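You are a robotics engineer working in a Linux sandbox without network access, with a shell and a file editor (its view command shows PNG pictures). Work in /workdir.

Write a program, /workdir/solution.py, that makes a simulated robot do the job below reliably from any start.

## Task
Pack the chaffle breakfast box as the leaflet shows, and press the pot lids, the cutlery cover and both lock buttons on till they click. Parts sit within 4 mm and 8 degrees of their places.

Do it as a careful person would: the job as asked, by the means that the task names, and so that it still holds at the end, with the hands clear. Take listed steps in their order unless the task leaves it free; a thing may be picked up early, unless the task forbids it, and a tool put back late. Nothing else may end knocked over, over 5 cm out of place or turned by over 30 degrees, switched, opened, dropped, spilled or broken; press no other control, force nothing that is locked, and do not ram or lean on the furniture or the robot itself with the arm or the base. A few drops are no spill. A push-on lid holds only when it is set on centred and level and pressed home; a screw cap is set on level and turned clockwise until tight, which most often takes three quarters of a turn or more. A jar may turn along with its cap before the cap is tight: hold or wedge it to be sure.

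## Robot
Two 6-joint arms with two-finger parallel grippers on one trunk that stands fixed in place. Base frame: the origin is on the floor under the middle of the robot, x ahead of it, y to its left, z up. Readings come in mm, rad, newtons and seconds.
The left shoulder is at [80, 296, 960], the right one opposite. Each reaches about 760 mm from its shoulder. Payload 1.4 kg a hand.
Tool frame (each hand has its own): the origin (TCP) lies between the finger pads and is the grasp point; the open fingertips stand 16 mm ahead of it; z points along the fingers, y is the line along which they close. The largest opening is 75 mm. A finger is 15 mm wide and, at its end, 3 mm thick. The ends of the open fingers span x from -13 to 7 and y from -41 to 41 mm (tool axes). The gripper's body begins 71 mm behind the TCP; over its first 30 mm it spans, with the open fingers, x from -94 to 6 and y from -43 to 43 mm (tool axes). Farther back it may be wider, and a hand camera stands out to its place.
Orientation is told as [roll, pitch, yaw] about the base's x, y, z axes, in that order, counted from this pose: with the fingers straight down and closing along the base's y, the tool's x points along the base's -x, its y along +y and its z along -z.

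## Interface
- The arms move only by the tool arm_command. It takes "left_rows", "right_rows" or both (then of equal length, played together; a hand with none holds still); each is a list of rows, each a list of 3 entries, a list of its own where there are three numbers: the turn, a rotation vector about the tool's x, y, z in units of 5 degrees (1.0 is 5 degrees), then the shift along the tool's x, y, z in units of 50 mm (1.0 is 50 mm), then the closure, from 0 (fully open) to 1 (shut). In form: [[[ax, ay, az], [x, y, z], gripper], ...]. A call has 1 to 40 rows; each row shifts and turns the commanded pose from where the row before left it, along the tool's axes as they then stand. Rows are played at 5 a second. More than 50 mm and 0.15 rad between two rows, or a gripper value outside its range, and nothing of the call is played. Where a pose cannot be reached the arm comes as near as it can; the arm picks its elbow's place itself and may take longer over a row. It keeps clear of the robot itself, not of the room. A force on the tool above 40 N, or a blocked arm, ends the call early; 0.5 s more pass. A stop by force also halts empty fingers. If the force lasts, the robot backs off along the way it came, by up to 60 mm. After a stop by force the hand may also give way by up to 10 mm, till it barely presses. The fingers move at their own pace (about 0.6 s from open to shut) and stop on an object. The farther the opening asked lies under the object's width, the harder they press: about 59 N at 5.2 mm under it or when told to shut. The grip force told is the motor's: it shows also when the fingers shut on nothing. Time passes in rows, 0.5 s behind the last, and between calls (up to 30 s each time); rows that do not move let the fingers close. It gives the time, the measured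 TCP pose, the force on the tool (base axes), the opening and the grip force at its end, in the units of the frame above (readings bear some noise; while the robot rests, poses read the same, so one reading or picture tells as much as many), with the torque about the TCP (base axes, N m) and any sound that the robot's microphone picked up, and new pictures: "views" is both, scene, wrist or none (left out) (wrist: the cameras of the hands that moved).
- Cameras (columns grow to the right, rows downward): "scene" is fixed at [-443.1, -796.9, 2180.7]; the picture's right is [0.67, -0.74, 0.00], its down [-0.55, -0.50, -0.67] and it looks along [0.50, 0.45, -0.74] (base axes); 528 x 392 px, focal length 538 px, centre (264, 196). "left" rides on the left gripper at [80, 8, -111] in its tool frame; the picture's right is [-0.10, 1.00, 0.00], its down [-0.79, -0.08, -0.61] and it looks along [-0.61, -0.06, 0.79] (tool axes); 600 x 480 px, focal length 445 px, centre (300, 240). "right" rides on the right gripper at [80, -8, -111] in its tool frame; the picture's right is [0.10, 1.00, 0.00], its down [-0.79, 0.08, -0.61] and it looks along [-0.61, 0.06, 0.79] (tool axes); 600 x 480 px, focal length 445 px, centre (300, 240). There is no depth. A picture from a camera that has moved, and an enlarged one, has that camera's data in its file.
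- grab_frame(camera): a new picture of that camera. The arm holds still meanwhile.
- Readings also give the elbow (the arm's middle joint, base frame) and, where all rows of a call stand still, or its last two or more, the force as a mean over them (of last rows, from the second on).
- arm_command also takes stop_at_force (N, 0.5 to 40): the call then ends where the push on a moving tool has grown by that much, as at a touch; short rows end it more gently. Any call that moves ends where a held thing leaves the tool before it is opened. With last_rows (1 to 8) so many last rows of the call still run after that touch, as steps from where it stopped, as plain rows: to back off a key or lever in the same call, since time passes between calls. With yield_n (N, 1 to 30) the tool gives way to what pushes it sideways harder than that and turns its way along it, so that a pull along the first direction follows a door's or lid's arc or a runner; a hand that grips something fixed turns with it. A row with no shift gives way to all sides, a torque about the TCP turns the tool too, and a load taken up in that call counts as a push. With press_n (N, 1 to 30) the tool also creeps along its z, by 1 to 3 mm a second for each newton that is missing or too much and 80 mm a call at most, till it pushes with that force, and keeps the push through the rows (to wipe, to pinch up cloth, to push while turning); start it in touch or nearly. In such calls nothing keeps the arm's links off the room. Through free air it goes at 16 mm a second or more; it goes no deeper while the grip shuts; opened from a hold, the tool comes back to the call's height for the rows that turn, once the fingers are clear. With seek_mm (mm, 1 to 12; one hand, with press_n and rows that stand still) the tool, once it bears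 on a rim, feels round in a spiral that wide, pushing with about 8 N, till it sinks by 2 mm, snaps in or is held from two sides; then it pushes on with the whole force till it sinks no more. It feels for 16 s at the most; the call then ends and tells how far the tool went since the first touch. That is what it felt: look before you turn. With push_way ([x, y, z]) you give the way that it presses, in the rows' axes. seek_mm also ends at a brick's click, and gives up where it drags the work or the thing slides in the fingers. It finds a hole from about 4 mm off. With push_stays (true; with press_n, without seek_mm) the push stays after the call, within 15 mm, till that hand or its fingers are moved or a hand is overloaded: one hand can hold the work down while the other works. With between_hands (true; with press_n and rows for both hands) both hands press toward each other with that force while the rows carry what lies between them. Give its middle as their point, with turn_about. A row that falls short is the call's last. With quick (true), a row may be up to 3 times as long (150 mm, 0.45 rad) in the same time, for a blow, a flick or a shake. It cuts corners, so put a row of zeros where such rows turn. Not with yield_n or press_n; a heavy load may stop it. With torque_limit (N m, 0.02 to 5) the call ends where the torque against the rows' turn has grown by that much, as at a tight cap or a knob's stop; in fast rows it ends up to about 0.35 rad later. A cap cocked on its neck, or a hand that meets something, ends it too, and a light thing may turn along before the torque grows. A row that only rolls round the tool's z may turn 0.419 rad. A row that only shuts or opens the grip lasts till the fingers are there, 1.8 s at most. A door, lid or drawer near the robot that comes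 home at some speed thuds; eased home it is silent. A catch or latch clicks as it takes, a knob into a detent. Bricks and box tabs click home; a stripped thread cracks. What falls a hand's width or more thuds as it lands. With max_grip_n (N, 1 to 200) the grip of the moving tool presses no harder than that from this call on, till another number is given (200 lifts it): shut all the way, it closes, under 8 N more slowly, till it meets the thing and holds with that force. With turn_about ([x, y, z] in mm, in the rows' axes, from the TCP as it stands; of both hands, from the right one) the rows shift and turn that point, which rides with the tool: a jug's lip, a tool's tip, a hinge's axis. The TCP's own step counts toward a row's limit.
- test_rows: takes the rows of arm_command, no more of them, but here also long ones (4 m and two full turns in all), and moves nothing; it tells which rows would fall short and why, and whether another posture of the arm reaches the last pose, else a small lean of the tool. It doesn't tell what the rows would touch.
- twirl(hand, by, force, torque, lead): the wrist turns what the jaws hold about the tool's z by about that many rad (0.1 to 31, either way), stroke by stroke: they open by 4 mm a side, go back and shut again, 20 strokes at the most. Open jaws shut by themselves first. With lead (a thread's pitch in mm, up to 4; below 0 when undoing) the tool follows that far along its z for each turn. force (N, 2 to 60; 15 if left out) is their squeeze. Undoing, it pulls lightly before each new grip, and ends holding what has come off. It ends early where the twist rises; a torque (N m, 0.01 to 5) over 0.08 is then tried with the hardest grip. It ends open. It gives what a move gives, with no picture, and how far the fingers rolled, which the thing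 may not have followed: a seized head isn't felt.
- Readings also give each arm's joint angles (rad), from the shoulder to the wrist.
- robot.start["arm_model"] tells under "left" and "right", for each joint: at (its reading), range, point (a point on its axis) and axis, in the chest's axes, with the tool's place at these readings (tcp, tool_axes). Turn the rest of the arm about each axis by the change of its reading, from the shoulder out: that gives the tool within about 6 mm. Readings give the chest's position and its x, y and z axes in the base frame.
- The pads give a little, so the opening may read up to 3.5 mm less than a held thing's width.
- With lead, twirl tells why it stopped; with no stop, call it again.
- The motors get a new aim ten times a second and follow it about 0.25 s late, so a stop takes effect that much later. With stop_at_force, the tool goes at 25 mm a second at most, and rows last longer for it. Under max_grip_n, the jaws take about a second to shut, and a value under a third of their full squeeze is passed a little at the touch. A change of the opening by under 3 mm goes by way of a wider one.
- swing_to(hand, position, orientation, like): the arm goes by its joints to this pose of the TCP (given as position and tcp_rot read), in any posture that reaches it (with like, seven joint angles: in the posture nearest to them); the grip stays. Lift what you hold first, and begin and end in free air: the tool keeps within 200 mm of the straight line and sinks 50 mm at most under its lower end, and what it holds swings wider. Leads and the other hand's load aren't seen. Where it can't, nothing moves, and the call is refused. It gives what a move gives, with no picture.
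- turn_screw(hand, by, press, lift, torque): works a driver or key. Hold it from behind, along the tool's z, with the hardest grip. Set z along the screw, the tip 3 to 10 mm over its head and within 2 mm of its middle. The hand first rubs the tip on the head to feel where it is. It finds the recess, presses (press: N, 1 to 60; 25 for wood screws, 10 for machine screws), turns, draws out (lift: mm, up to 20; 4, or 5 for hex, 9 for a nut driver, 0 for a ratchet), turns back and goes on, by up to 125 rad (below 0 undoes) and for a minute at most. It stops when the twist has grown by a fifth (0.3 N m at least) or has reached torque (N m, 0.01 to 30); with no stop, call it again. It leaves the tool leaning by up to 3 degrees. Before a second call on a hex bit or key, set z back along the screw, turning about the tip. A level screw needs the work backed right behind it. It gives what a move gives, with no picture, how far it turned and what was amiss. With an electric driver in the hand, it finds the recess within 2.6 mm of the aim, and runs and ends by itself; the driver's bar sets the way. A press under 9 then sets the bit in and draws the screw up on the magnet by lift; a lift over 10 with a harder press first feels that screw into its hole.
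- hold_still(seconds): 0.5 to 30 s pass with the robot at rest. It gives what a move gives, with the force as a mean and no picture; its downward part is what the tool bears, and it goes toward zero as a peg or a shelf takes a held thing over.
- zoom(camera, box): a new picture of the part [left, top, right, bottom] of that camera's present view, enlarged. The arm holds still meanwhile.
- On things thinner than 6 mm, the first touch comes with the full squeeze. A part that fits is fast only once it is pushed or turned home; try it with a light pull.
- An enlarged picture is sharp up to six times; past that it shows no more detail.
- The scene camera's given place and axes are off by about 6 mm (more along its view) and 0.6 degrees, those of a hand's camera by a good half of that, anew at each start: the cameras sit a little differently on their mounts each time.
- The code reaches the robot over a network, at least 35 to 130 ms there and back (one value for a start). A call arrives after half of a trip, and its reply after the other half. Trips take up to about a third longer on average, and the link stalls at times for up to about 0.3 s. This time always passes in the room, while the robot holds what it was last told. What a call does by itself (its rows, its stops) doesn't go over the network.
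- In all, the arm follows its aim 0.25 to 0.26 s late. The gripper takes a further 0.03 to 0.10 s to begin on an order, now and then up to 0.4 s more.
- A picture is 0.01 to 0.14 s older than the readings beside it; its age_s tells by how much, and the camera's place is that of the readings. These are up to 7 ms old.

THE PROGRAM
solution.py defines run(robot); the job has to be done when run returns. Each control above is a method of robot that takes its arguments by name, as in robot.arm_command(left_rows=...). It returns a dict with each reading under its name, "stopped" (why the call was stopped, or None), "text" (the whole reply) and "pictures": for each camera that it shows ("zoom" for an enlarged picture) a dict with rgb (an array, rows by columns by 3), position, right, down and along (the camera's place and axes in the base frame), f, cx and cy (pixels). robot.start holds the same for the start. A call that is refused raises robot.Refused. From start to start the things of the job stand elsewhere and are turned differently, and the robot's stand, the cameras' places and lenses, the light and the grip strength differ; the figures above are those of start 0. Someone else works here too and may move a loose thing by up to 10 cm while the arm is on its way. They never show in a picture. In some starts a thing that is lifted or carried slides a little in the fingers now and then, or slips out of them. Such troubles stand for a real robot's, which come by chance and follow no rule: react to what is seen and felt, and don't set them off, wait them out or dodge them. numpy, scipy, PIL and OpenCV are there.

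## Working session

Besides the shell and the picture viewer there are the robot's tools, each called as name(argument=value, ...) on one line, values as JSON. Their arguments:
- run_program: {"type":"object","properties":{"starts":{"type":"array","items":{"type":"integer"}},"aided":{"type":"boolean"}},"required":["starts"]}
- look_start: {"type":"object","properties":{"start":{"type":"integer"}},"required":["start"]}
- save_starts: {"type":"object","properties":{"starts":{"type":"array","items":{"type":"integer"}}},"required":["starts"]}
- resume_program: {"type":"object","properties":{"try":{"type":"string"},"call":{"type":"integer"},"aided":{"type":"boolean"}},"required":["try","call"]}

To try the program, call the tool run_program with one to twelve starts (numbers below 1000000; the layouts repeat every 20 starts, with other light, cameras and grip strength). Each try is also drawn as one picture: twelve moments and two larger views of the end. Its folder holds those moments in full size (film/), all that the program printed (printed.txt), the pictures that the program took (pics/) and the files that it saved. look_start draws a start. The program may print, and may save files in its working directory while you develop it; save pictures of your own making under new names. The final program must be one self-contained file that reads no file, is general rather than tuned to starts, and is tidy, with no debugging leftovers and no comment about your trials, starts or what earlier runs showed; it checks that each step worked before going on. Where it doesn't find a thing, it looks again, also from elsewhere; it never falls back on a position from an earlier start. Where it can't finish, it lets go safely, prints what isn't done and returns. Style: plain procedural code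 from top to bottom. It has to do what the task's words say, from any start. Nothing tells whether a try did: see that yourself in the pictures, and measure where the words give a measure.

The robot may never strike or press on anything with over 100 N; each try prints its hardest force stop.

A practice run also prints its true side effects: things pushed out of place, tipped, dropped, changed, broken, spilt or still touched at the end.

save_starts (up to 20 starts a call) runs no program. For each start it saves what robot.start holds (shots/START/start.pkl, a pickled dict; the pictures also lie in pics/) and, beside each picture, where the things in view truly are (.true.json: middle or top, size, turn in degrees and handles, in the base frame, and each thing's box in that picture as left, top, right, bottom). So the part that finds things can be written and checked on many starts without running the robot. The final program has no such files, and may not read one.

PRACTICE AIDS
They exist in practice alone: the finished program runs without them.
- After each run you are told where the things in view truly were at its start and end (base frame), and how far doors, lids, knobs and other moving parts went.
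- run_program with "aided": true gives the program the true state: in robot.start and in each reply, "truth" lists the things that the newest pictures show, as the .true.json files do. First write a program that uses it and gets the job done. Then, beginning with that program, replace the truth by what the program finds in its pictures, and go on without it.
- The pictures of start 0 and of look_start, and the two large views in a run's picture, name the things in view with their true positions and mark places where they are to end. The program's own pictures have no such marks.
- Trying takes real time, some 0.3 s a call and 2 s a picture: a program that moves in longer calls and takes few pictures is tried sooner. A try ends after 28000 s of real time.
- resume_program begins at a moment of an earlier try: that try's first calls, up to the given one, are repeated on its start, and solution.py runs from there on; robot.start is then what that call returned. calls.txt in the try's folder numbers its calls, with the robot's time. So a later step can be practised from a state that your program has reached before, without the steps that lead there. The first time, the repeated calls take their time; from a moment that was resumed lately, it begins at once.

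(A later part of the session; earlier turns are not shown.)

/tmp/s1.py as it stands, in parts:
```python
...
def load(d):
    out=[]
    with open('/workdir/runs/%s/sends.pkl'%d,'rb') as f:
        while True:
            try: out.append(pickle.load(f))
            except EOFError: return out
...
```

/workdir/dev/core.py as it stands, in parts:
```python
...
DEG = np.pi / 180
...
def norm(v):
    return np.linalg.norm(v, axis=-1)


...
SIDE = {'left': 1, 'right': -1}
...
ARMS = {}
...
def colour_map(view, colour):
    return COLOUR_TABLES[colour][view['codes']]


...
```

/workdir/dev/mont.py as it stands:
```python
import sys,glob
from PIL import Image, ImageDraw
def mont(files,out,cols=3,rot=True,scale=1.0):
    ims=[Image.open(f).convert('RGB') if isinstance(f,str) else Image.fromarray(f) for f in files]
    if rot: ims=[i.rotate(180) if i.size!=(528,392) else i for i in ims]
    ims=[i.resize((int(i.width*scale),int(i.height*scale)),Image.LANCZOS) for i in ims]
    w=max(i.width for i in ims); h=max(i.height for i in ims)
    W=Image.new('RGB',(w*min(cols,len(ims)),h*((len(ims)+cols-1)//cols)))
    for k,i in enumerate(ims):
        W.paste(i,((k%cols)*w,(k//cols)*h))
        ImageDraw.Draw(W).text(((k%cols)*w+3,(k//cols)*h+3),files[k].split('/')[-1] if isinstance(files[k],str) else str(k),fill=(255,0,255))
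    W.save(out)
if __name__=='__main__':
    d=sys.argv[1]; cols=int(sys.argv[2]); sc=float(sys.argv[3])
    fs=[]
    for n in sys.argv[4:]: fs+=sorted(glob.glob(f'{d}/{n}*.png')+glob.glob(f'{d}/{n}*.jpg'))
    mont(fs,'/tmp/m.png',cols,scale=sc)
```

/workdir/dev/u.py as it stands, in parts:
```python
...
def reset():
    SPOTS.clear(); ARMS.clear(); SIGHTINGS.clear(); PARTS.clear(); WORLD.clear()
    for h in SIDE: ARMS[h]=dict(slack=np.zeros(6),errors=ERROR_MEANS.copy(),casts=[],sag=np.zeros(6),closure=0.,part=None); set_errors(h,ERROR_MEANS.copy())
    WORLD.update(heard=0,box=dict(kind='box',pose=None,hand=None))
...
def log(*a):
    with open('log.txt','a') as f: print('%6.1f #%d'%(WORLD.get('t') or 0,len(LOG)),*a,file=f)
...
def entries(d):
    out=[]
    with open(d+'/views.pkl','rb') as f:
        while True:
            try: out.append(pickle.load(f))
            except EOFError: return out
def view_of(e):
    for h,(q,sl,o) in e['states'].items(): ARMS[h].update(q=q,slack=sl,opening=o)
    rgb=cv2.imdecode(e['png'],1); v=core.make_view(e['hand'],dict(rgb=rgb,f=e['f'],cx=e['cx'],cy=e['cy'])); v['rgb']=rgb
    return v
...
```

View /workdir/runs/029_start59/film.png

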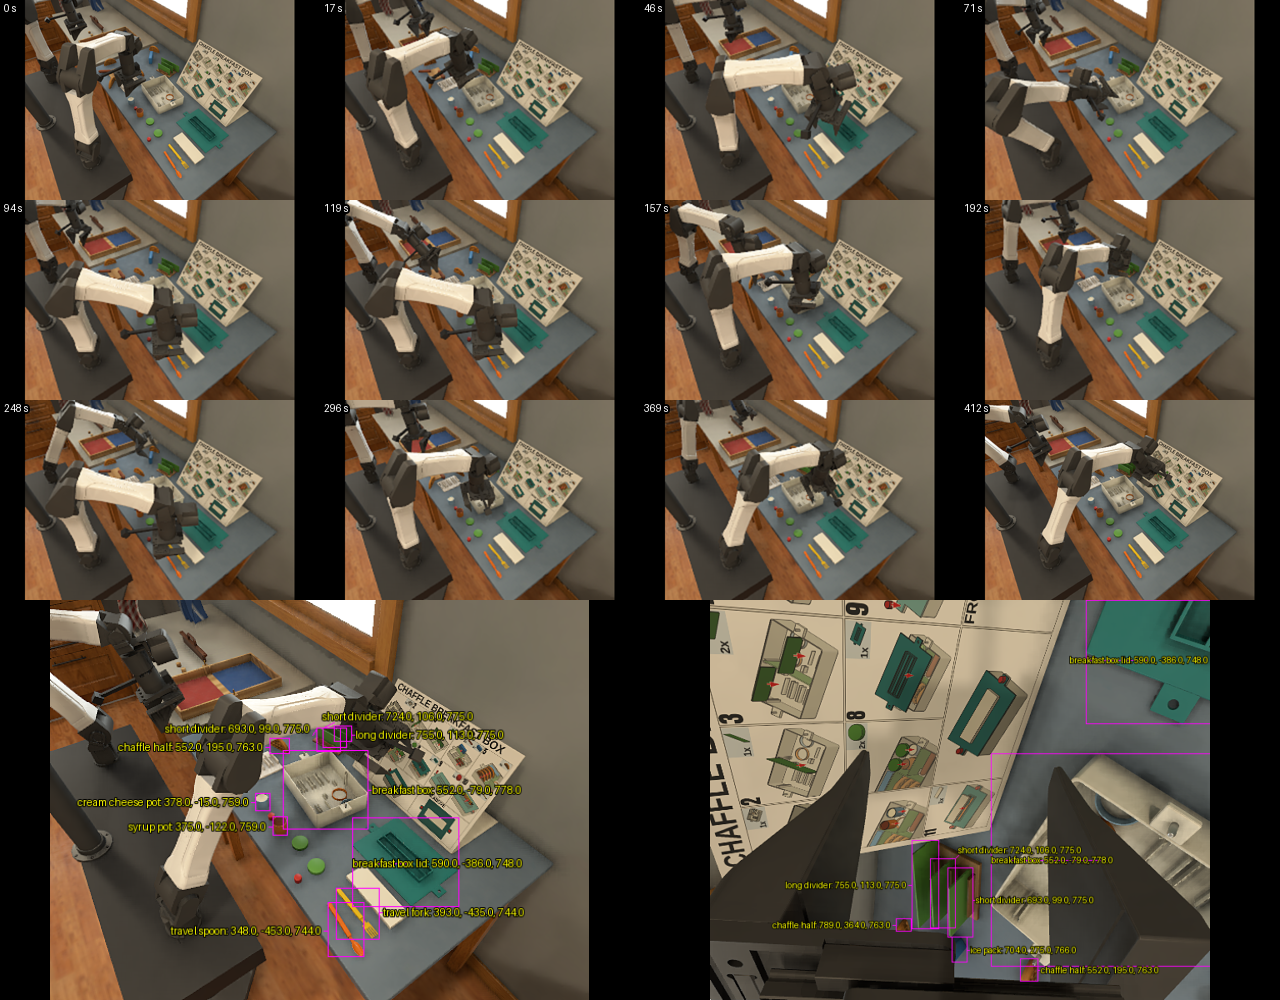

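```bash
cd /workdir; cat > /tmp/a1.py <<'E'
import sys; sys.path.insert(0,'/workdir/dev')
from u import *
import u
reset(); E=entries('runs/029_start59')
for a in ARMS.values(): a['shunned']=[]
V=[view_of(e) for e in E[:60]]
ims=[]
for k,v in enumerate(V):
    rgb=v['rgb'].astype(float); m=(rgb[...,1]>rgb[...,0]*1.15)&(rgb[...,1]>rgb[...,2]*1.3)&(rgb[...,1]>90)
    n,lab,st,c=cv2.connectedComponentsWithStats(m.astype(np.uint8))
    for j in range(1,n):
        if st[j,4]>500 and 0.5<st[j,2]/st[j,3]<2 and st[j,4]>0.6*st[j,2]*st[j,3]:
            code=v['codes'][lab==j]; a=(code//16//192-96)/48; b=(code//16%192-120)/48
            hue=(np.arctan2(-b,a)/DEG+60)%360-60; s=np.hypot(a,b)
            print(k,v['hand'],c[j].round(),st[j,4],rgb[lab==j].mean(0).round(),np.percentile(hue,[10,50,90]).round(),np.percentile(s,[10,50,90]).round(2),colour_map(v,'green')[lab==j].mean().round(2))
print({h:np.median(a['casts'],0) for h,a in ARMS.items()})
E
python3 /tmp/a1.py; cat src/i_observing.py | sed -n '/^def find_anyhow/,$p'
```

```text
1 right [475.  24.] 2376 [ 98. 140.  62.] [104. 106. 107.] [0.72 0.9  0.96] 0.99
1 right [528.  96.] 1861 [ 87. 123.  58.] [104. 106. 106.] [0.61 0.82 0.93] 1.0
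4 right [535. 141.] 2029 [ 99. 141.  63.] [104. 106. 107.] [0.69 0.89 0.93] 0.99
4 right [579. 208.] 1431 [ 87. 122.  59.] [104. 106. 107.] [0.61 0.82 0.9 ] 0.99
6 right [574.  74.] 3022 [122. 167.  75.] [ 99. 104. 106.] [0.74 0.88 0.92] 1.0
6 right [475. 147.] 2403 [111. 155.  69.] [101. 105. 106.] [0.72 0.88 0.93] 0.99
7 right [296.  31.] 2679 [ 93. 135.  56.] [102. 105. 107.] [0.76 0.93 1.02] 1.0
9 right [72. 58.] 2869 [ 94. 134.  57.] [101. 105. 107.] [0.76 0.92 1.  ] 1.0
10 right [558. 108.] 2105 [ 90. 127.  60.] [104. 106. 107.] [0.61 0.82 0.95] 0.99
14 right [66. 19.] 2779 [105. 149.  63.] [101. 105. 106.] [0.76 0.92 0.98] 0.99
15 right [562. 109.] 4927 [ 92. 130.  61.] [105. 106. 107.] [0.61 0.84 0.93] 1.0
16 right [574. 186.] 2597 [ 84. 117.  51.] [103. 104. 105.] [0.79 0.86 0.92] 1.0
17 right [527.  84.] 4158 [ 91. 129.  60.] [104. 105. 106.] [0.63 0.84 0.95] 0.99
17 right [463. 176.] 2062 [ 96. 132.  67.] [104. 105. 106.] [0.58 0.78 0.86] 0.98
18 right [454.  56.] 2230 [ 94. 134.  59.] [103. 106. 107.] [0.74 0.9  0.95] 1.0
19 right [114.  64.] 2749 [ 91. 135.  55.] [105. 106. 107.] [0.8  0.97 1.02] 0.99
19 right [ 16. 113.] 1583 [ 90. 135.  53.] [105. 106. 107.] [0.85 1.   1.04] 0.99
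20 right [ 68. 222.] 1034 [ 97. 140.  60.] [103. 106. 107.] [0.67 0.95 1.  ] 0.98
20 right [ 29. 271.] 891 [101. 144.  62.] [102. 105. 107.] [0.65 0.94 1.  ] 0.99
21 right [212. 133.] 1396 [ 94. 135.  60.] [105. 106. 107.] [0.67 0.91 0.98] 0.99
23 left [402. 243.] 534 [ 77. 115.  46.] [107. 109. 110.] [0.76 0.92 0.93] 1.0
24 left [281. 348.] 763 [ 95. 140.  60.] [109. 110. 111.] [0.6  0.9  0.93] 0.97
24 left [300. 388.] 596 [ 93. 130.  61.] [105. 108. 111.] [0.53 0.78 0.88] 0.96
28 left [580.  24.] 1791 [ 75. 113.  45.] [108. 110. 111.] [0.82 0.89 0.92] 0.99
34 left [ 20. 339.] 629 [106. 150.  69.] [107. 110. 111.] [0.62 0.82 0.86] 0.98
37 left [118.  27.] 1386 [ 81. 121.  50.] [109. 110. 112.] [0.71 0.89 0.92] 0.98
37 left [189.  75.] 1529 [ 91. 137.  57.] [110. 111. 112.] [0.75 0.92 0.94] 0.98
38 left [73. 39.] 2677 [ 96. 143.  60.] [110. 111. 112.] [0.72 0.87 0.92] 0.99
38 left [218. 388.] 1692 [ 76. 114.  45.] [108. 110. 111.] [0.79 0.91 0.93] 1.0
41 right [562. 134.] 1540 [104. 146.  71.] [105. 106. 107.] [0.61 0.8  0.95] 0.98
43 right [375. 207.] 1093 [ 74. 105.  48.] [105. 106. 106.] [0.61 0.84 0.95] 1.0
43 right [293. 219.] 1183 [ 76. 111.  46.] [105. 106. 107.] [0.74 0.94 1.02] 1.0
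45 right [393. 189.] 1724 [ 85. 125.  51.] [105. 106. 107.] [0.76 0.96 1.02] 0.99
45 right [313. 232.] 1426 [ 97. 141.  58.] [103. 105. 107.] [0.74 0.98 1.02] 0.99
55 right [27. 30.] 3330 [ 90. 127.  54.] [100. 105. 106.] [0.74 0.92 0.95] 1.0
55 right [ 15. 152.] 1651 [108. 150.  66.] [101. 104. 106.] [0.78 0.88 0.95] 1.0
57 right [ 23. 147.] 2027 [100. 145.  59.] [103. 105. 107.] [0.81 0.97 1.02] 1.0
57 right [128. 154.] 2080 [ 96. 139.  58.] [103. 106. 107.] [0.75 0.95 1.02] 1.0
57 right [387. 396.] 735 [66. 98. 36.] [104. 105. 106.] [0.9  1.   1.02] 1.0
{'left': array([-0.07,  0.01], dtype=float32), 'right': np.float64(nan)}
def find_anyhow(name, views, low, high):
    """The pose of a part that may lean or lie on other things, in a list that is empty if it is not found."""
    shape, others = KINDS[name], standing()
    maps = [hunting_maps(view, shape, solids_of([p for p in others if KINDS[p['kind']]['colour'] == shape['colour']])) for view in views]
    points, shown, seen = RANDOM.uniform([*low, TABLE + 5], [*high, TABLE + 100], (80000, 3)), 0, 1
    for view, (colour, free) in zip(views, maps):
        u = pixels(view, apply(inverse(view['pose']), points)) + 1
        shown, seen = shown + lookup(free, u) * lookup(colour, u), seen + lookup(free, u)
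    points = points[np.argsort(-shown / seen)[:int(shape['size'][0] * 3)]]
    points = points[RANDOM.integers(len(points), size=6000)] + RANDOM.normal(size=(6000, 3)) * 0.08 * shape['size'][0] * [1, 1, 0.3]
    leans = RANDOM.normal(size=(6000, 6)) * [0, 0, 0, 1, 1, 0] * RANDOM.choice([0.1, 0.6], (6000, 1))
    poses = screw(leans) @ about(2, RANDOM.uniform(0, 2 * np.pi, 6000)) @ shape['rests'][RANDOM.integers(len(shape['rests']), size=6000)]
    poses = shift(*(points - apply(poses, [shape['middle']])[:, 0]).T) @ poses
    spread, fits = adjoint(shift(*shape['middle'])) * [6, 6, 6, 0.15, 0.15, 0.15], []
    for some in np.split(poses, 6):
        pose = hunt(shape, some, views, maps, spread, 7, 8)[0][0]
        middle = apply(pose, [shape['middle']])[0]
        prior = prior_at(pose, shape['middle'], np.eye(4), 10, 10, 10, 12, 12, 12)
        pose, _, support, count, _ = track(shape, pose, best_views(views, middle), prior, (14, 10, 7, 5, 3, 2, 2), solids_of(near(middle, others)))
        if support > 0.5 and count > 30 and not clashes(shape, pose, others):
            fits.append((support + np.mean([overlap(view, m, shape, pose[None])[0] for view, m in zip(views, maps)]), pose))
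    return [pose for mark, pose in sorted(fits, key=lambda fit: -fit[0])[:1] if mark > 0.62]


def surroundings(part):
    return [np.clip(centre_of(part)[:2] + way, *table_corners()) for way in (-140, 140)]


def check_around(part):
    """Looks whether the things around a part still stand where they did."""
    views = survey(*surroundings(part))
    for other in near(centre_of(part), standing(), 280):
        if not other.get('on') and other['kind'] not in ('rack', 'board'):
            support, count = fit_widely(other, best_views(views, centre_of(other)) or views, resting(other), other['pose'])[2:4]
            other['lost'] = support < 0.4 and count > 40


def refit_riders(part, views):
    """Fits what sits loosely on a part, each by itself, and notes which are not there any more."""
    for rider in [rider for rider in riders(part) if not rider.get('done')]:
        pose, _, support, count, _ = fit_widely(rider, views, resting(rider, 3, 3, 1), rider['pose'])
        rider['lost'] = support < 0.5 and count > 25
        if support > 0.5:
            follow(rider, pose)


def look_for_bearer(part):
    """Finds a part that bears others, and tells of those whether they are still on it."""
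    for _ in range(3):
        views = best_views(survey(*surroundings(part), 3), centre_of(part), 4)
        if views and (find_again(part, views, 15) or find_again(part, views, 70) or fit_part(part, views, resting(part))[2] > 0.55):
            return refit_riders(part, views)
    if part['kind'] != 'stand':
        raise Setback(f'the {part["kind"]} is not to be seen')


def look_for(part):
    """Finds a part that is not where it was: first nearby, then all over the table."""
    name, stretches = part['kind'], [(*table_corners(), 2)] * 2
    if name in ('box', 'stand') or riders(part):
        return look_for_bearer(part)
    for low, high, times in stretches if part['pose'] is None else [(*surroundings(part), 3)] + stretches:
        part['pose'], views = None, survey(low, high, times)
        found = [pose for pose in find(name, views, low - 40, high + 40) if not over_box(pose[:3, 3])]
        for pose in found or find_anyhow(name, views, low - 40, high + 40):
            part.update(pose=pose, found=True)
            stands = [p for p in near(centre_of(part), standing(), 70) if p['kind'] == 'stand' and 'divider' in name and pose[2, 2] > 0.9]
            part['on'] = WORLD['box'] if over_box(centre_of(part)) else stands[0] if stands else None
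            return None
    raise Setback(f'the {name} is not to be seen')
numpy/_core/fromnumeric.py:3860: RuntimeWarning: Mean of empty slice.
  return _methods._mean(a, axis=axis, dtype=dtype,
numpy/_core/_methods.py:144: RuntimeWarning: invalid value encountered in scalar divide
  ret = ret.dtype.type(ret / rcount)
```

```bash
cd /workdir; cat > /tmp/a1.py <<'E'
import sys; sys.path.insert(0,'/workdir/dev')
from u import *
import u
reset(); E=entries('runs/029_start59')
for a in ARMS.values(): a['shunned']=[]
V=[view_of(e) for e in E[:47]]
ims=[]
for k in (1,6,7,15,17,19,24,37):
    v=V[k]; ims+= [v['rgb'],np.dstack([(colour_map(v,'table')*255).astype(np.uint8)]*3)]
    rgb=v['rgb'].astype(np.float32); logs=np.log(cv2.GaussianBlur(rgb,(0,0),.9)+10)
    a,b,light=logs[...,0]-logs[...,1],logs[...,2]-logs[...,1],logs@np.float32([.33,.34,.33])
    m=(b>-0.1)&(a<0.03)&(a>-0.3)&(light>4.1)
    print(k,v['hand'],m.mean().round(2),np.percentile(a[m],[10,50,90]),np.percentile(b[m],[10,50,90]),np.percentile(light[m],[10,50,90]))
im=np.vstack([np.hstack(ims[i:i+4]) for i in range(0,16,4)])
cv2.imwrite('/tmp/m.png',cv2.resize(im,None,fx=.5,fy=.5,interpolation=cv2.INTER_AREA)[...,::-1])
E
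python3 /tmp/a1.py
```

```text
1 right 0.24 [-0.05 -0.04 -0.03] [-0.05 -0.03 -0.02] [4.38 4.61 4.75]
6 right 0.3 [-0.06 -0.04 -0.02] [-0.05 -0.03  0.  ] [4.56 4.81 4.94]
7 right 0.29 [-0.05 -0.03 -0.01] [-0.06 -0.04 -0.02] [4.38 4.66 4.8 ]
15 right 0.24 [-0.06 -0.04  0.01] [-0.06 -0.03 -0.  ] [4.36 4.6  4.78]
17 right 0.31 [-0.05 -0.04  0.  ] [-0.05 -0.03 -0.  ] [4.51 4.67 4.85]
19 right 0.22 [-0.06 -0.05 -0.03] [-0.04 -0.02 -0.  ] [4.36 4.64 4.74]
24 left 0.46 [-0.07 -0.05  0.02] [-0.05 -0.01  0.02] [4.39 4.7  4.93]
37 left 0.36 [-0.08 -0.06 -0.02] [-0.03  0.01  0.03] [4.47 4.76 4.89]
```

View /tmp/m.png

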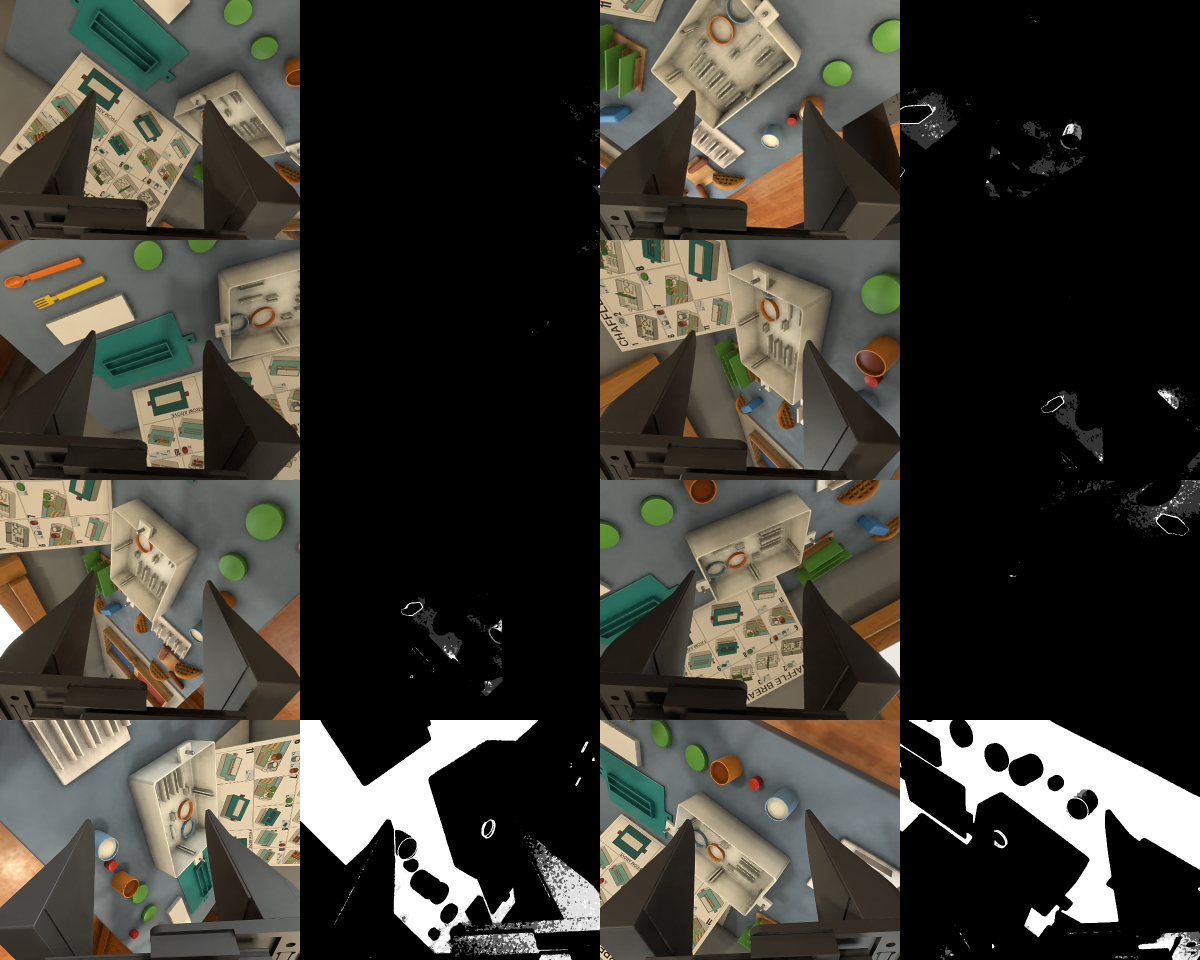

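```bash
cd /workdir; cat > /tmp/a2.py <<'E'
import sys,glob; sys.path.insert(0,'/workdir/dev')
from u import *
import u
def first(d,n=30):
    out=[]
    with open(d+'/views.pkl','rb') as f:
        try:
            while len(out)<n: out.append(pickle.load(f))
        except EOFError: pass
    return out
def old(a,b,light):
    cast, chroma = np.array([-0.1, 0.09]), np.stack([a, b], -1)[::4, ::4][abs(light[::4, ::4] - 4.8) < 0.4]
    for _ in range(6):
        table = chroma[norm(chroma - cast) < 0.07]
        cast = table.mean(0) if len(table) > 50 else cast
    return cast,len(table)
def new(a,b,light):
    chroma = np.stack([a, b], -1)[::4, ::4][abs(light[::4, ::4] - 4.85) < 0.5]
    chroma = chroma[norm(chroma - [-0.09, 0.06]) < 0.28]
    if len(chroma)<1500: return np.array([-0.09,0.06]),0
    cast = chroma[np.argsort(chroma[:,0]-chroma[:,1])[600]]
    for _ in range(6):
        table = chroma[norm(chroma - cast) < 0.07]
        cast = table.mean(0)
    return cast,len(table)
seen=set()
for d in sorted(glob.glob('runs/0*_start*'),reverse=True):
    s=int(d.split('start')[1])
    if s in seen or not os.path.exists(d+'/views.pkl'): continue
    E=first(d)
    if len(E)<30 or E[0].get('t',0)>30: continue
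    seen.add(s); R={h:[] for h in SIDE}
    for e in E:
        rgb=cv2.imdecode(e['png'],1).astype(np.float32); logs=np.log(cv2.GaussianBlur(rgb,(0,0),.9)+10)
        a,b,light=logs[...,0]-logs[...,1],logs[...,2]-logs[...,1],logs@np.float32([.33,.34,.33])
        o=old(a,b,light); n=new(a,b,light); R[e['hand']].append(np.r_[o[0],o[1],n[0],n[1]])
    line='%3d '%s
    for h in SIDE:
        r=np.array(R[h])
        if not len(r): continue
        o=r[r[:,2]>2000,:2]; n=r[r[:,5]>2000,3:5]
        line+=' | %s old %s n%d new %s n%d/%d first %s dev %.2f'%(h[0],np.median(o,0).round(2) if len(o) else None,len(o),np.median(n,0).round(2),len(n),len(r),r[0,3:5].round(2),norm(n-np.median(n,0)).max())
    print(line)
E
python3 /tmp/a2.py
```

```text
 66  | l old [-0.1   0.07] n18 new [-0.1   0.07] n18/18 first [-0.09  0.06] dev 0.01 | r old [-0.08  0.06] n12 new [-0.08  0.06] n12/12 first [-0.08  0.06] dev 0.02
 59  | l old [-0.07  0.01] n10 new [-0.06  0.01] n12/12 first [-0.08  0.03] dev 0.05 | r old None n0 new [-0.04 -0.03] n18/18 first [-0.05 -0.01] dev 0.02
 52  | l old [-0.08  0.06] n21 new [-0.08  0.06] n21/21 first [-0.07  0.05] dev 0.02 | r old [-0.06  0.07] n8 new [-0.06  0.06] n8/9 first [-0.06  0.06] dev 0.02
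 46  | l old [-0.08  0.09] n20 new [-0.08  0.09] n20/20 first [-0.06  0.06] dev 0.03 | r old [-0.1   0.11] n9 new [-0.1   0.11] n9/10 first [-0.1   0.11] dev 0.02
 39  | l old [-0.07  0.08] n18 new [-0.07  0.08] n18/18 first [-0.06  0.08] dev 0.02 | r old [-0.03  0.06] n12 new [-0.03  0.06] n12/12 first [-0.03  0.06] dev 0.03
 32  | l old [-0.12  0.14] n19 new [-0.12  0.14] n18/20 first [-0.11  0.13] dev 0.01 | r old [-0.1   0.11] n10 new [-0.1   0.11] n10/10 first [-0.1   0.11] dev 0.02
 45  | l old [-0.04  0.03] n17 new [-0.04  0.02] n17/17 first [-0.04  0.02] dev 0.03 | r old [-0.05  0.02] n11 new [-0.05  0.01] n13/13 first [-0.06  0.02] dev 0.02
 48  | l old [-0.12  0.08] n19 new [-0.12  0.08] n19/19 first [-0.11  0.07] dev 0.02 | r old [-0.1   0.06] n11 new [-0.1   0.06] n11/11 first [-0.11  0.06] dev 0.01
 43  | l old [-0.06  0.02] n17 new [-0.06  0.02] n19/19 first [-0.06  0.02] dev 0.02 | r old [-0.1   0.04] n10 new [-0.1   0.04] n11/11 first [-0.1   0.04] dev 0.02
 41  | l old [-0.08  0.08] n19 new [-0.08  0.08] n19/20 first [-0.07  0.08] dev 0.04 | r old [-0.08  0.08] n10 new [-0.08  0.08] n10/10 first [-0.08  0.08] dev 0.01
 37  | l old [-0.12  0.07] n16 new [-0.12  0.07] n16/16 first [-0.12  0.07] dev 0.01 | r old [-0.12  0.09] n12 new [-0.12  0.09] n12/14 first [-0.12  0.09] dev 0.02
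 28  | l old [-0.09  0.09] n19 new [-0.09  0.09] n19/20 first [-0.08  0.08] dev 0.02 | r old [-0.08  0.1 ] n10 new [-0.08  0.1 ] n10/10 first [-0.09  0.1 ] dev 0.02
 26  | l old [-0.09  0.05] n21 new [-0.09  0.05] n21/21 first [-0.08  0.03] dev 0.03 | r old [-0.09  0.04] n9 new [-0.08  0.04] n9/9 first [-0.08  0.04] dev 0.01
 25  | l old [-0.04  0.01] n10 new [-0.03  0.  ] n17/17 first [-0.03 -0.01] dev 0.04 | r old [-0.03  0.01] n8 new [-0.02  0.01] n13/13 first [-0.03  0.02] dev 0.03
 24  | l old [-0.11  0.04] n18 new [-0.11  0.04] n19/19 first [-0.1   0.03] dev 0.02 | r old [-0.11  0.05] n11 new [-0.1   0.05] n11/11 first [-0.1   0.04] dev 0.02
 22  | l old [-0.09  0.09] n17 new [-0.09  0.09] n17/17 first [-0.09  0.09] dev 0.02 | r old [-0.06  0.08] n10 new [-0.06  0.08] n10/13 first [-0.06  0.08] dev 0.01
 21  | l old [-0.12  0.08] n16 new [-0.12  0.08] n17/18 first [-0.11  0.07] dev 0.02 | r old [-0.14  0.11] n12 new [-0.14  0.11] n12/12 first [-0.14  0.11] dev 0.02
 20  | l old [-0.08  0.06] n19 new [-0.08  0.06] n19/19 first [-0.08  0.06] dev 0.03 | r old [-0.09  0.06] n11 new [-0.09  0.06] n11/11 first [-0.1   0.06] dev 0.03
 38  | l old [-0.11  0.07] n19 new [-0.11  0.07] n19/19 first [-0.11  0.07] dev 0.03 | r old [-0.07  0.04] n11 new [-0.07  0.04] n11/11 first [-0.07  0.04] dev 0.05
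 36  | l old [-0.06  0.07] n17 new [-0.06  0.07] n17/17 first [-0.06  0.07] dev 0.02 | r old [-0.05  0.07] n13 new [-0.05  0.07] n13/13 first [-0.05  0.07] dev 0.03
 33  | l old [-0.11  0.09] n17 new [-0.11  0.09] n17/17 first [-0.11  0.09] dev 0.03 | r old [-0.09  0.08] n12 new [-0.09  0.08] n12/13 first [-0.09  0.08] dev 0.04
 31  | l old [-0.09  0.08] n21 new [-0.09  0.08] n21/21 first [-0.08  0.07] dev 0.02 | r old [-0.1   0.08] n9 new [-0.1   0.08] n9/9 first [-0.1   0.08] dev 0.02
 29  | l old [-0.13  0.15] n14 new [-0.13  0.15] n14/14 first [-0.13  0.15] dev 0.02 | r old [-0.1   0.13] n16 new [-0.1   0.13] n16/16 first [-0.11  0.13] dev 0.02
 27  | l old [-0.08  0.05] n17 new [-0.08  0.05] n18/18 first [-0.06  0.03] dev 0.04 | r old [-0.11  0.08] n12 new [-0.11  0.08] n12/12 first [-0.12  0.08] dev 0.05
 23  | l old [-0.11  0.06] n18 new [-0.11  0.06] n17/18 first [-0.23 -0.11] dev 0.02 | r old [-0.06  0.03] n12 new [-0.06  0.03] n12/12 first [-0.06  0.03] dev 0.01
  3  | l old [-0.11  0.12] n17 new [-0.11  0.13] n17/17 first [-0.08  0.1 ] dev 0.04 | r old [-0.09  0.09] n12 new [-0.08  0.09] n13/13 first [-0.1   0.09] dev 0.04
 18  | l old [-0.02  0.01] n7 new [-0.01  0.  ] n17/18 first [-0.02  0.01] dev 0.03 | r old [-0.14  0.09] n12 new [-0.14  0.09] n12/12 first [-0.15  0.1 ] dev 0.03
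 17  | l old [-0.04  0.04] n14 new [-0.04  0.04] n16/16 first [-0.04  0.04] dev 0.02 | r old [-0.08  0.04] n12 new [-0.08  0.04] n12/14 first [-0.06  0.03] dev 0.02
 15  | l old [-0.12  0.07] n18 new [-0.12  0.07] n18/19 first [-0.13  0.07] dev 0.03 | r old [-0.11  0.07] n10 new [-0.11  0.07] n11/11 first [-0.11  0.06] dev 0.02
 14  | l old [-0.11  0.11] n16 new [-0.11  0.11] n18/19 first [-0.09  0.1 ] dev 0.02 | r old [-0.12  0.12] n11 new [-0.12  0.12] n11/11 first [-0.13  0.12] dev 0.01
 10  | l old [-0.11  0.05] n18 new [-0.11  0.04] n18/18 first [-0.1   0.03] dev 0.02 | r old [-0.09  0.04] n12 new [-0.09  0.04] n12/12 first [-0.09  0.05] dev 0.03
  9  | l old [-0.14  0.1 ] n13 new [-0.14  0.1 ] n13/14 first [-0.13  0.1 ] dev 0.02 | r old [-0.1   0.06] n15 new [-0.1   0.06] n15/16 first [-0.1   0.06] dev 0.02
  7  | l old [-0.05  0.04] n18 new [-0.05  0.04] n18/18 first [-0.04  0.03] dev 0.02 | r old [-0.06  0.06] n12 new [-0.06  0.06] n12/12 first [-0.06  0.06] dev 0.01
  5  | l old [-0.06  0.05] n17 new [-0.06  0.05] n17/17 first [-0.06  0.04] dev 0.02 | r old [-0.12  0.09] n13 new [-0.12  0.09] n13/13 first [-0.12  0.09] dev 0.02
 11  | l old [-0.13  0.11] n19 new [-0.13  0.11] n20/20 first [-0.13  0.1 ] dev 0.02 | r old [-0.1   0.09] n9 new [-0.1   0.09] n9/10 first [-0.1   0.09] dev 0.04
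  8  | l old [-0.1   0.05] n19 new [-0.1   0.05] n19/19 first [-0.09  0.04] dev 0.01 | r old [-0.09  0.05] n10 new [-0.09  0.05] n10/11 first [-0.09  0.05] dev 0.01
  6  | l old [-0.04  0.06] n19 new [-0.04  0.06] n19/20 first [-0.03  0.04] dev 0.05 | r old [-0.08  0.09] n10 new [-0.08  0.09] n10/10 first [-0.08  0.09] dev 0.03
 19  | l old [-0.08  0.1 ] n16 new [-0.08  0.1 ] n16/18 first [-0.07  0.09] dev 0.01 | r old [-0.07  0.09] n12 new [-0.07  0.09] n12/12 first [-0.06  0.08] dev 0.01
 12  | l old [-0.09  0.1 ] n18 new [-0.09  0.09] n18/19 first [-0.08  0.09] dev 0.03 | r old [-0.08  0.1 ] n11 new [-0.08  0.1 ] n11/11 first [-0.08  0.1 ] dev 0.01
  2  | l old [-0.08  0.08] n18 new [-0.08  0.08] n18/18 first [-0.07  0.07] dev 0.02 | r old [-0.09  0.08] n11 new [-0.09  0.08] n12/12 first [-0.09  0.08] dev 0.01
  0  | l old [-0.11  0.1 ] n18 new [-0.11  0.09] n19/19 first [-0.1   0.09] dev 0.02 | r old [-0.11  0.11] n11 new [-0.11  0.11] n11/11 first [-0.11  0.11] dev 0.03
  4  | l old [-0.07  0.02] n18 new [-0.07  0.02] n19/20 first [-0.06  0.01] dev 0.02 | r old [-0.1   0.04] n10 new [-0.1   0.04] n10/10 first [-0.1   0.04] dev 0.02
  1  | l old [-0.07  0.09] n19 new [-0.07  0.09] n19/19 first [-0.08  0.1 ] dev 0.03 | r old [-0.11  0.07] n11 new [-0.11  0.07] n11/11 first [-0.11  0.08] dev 0.02
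```

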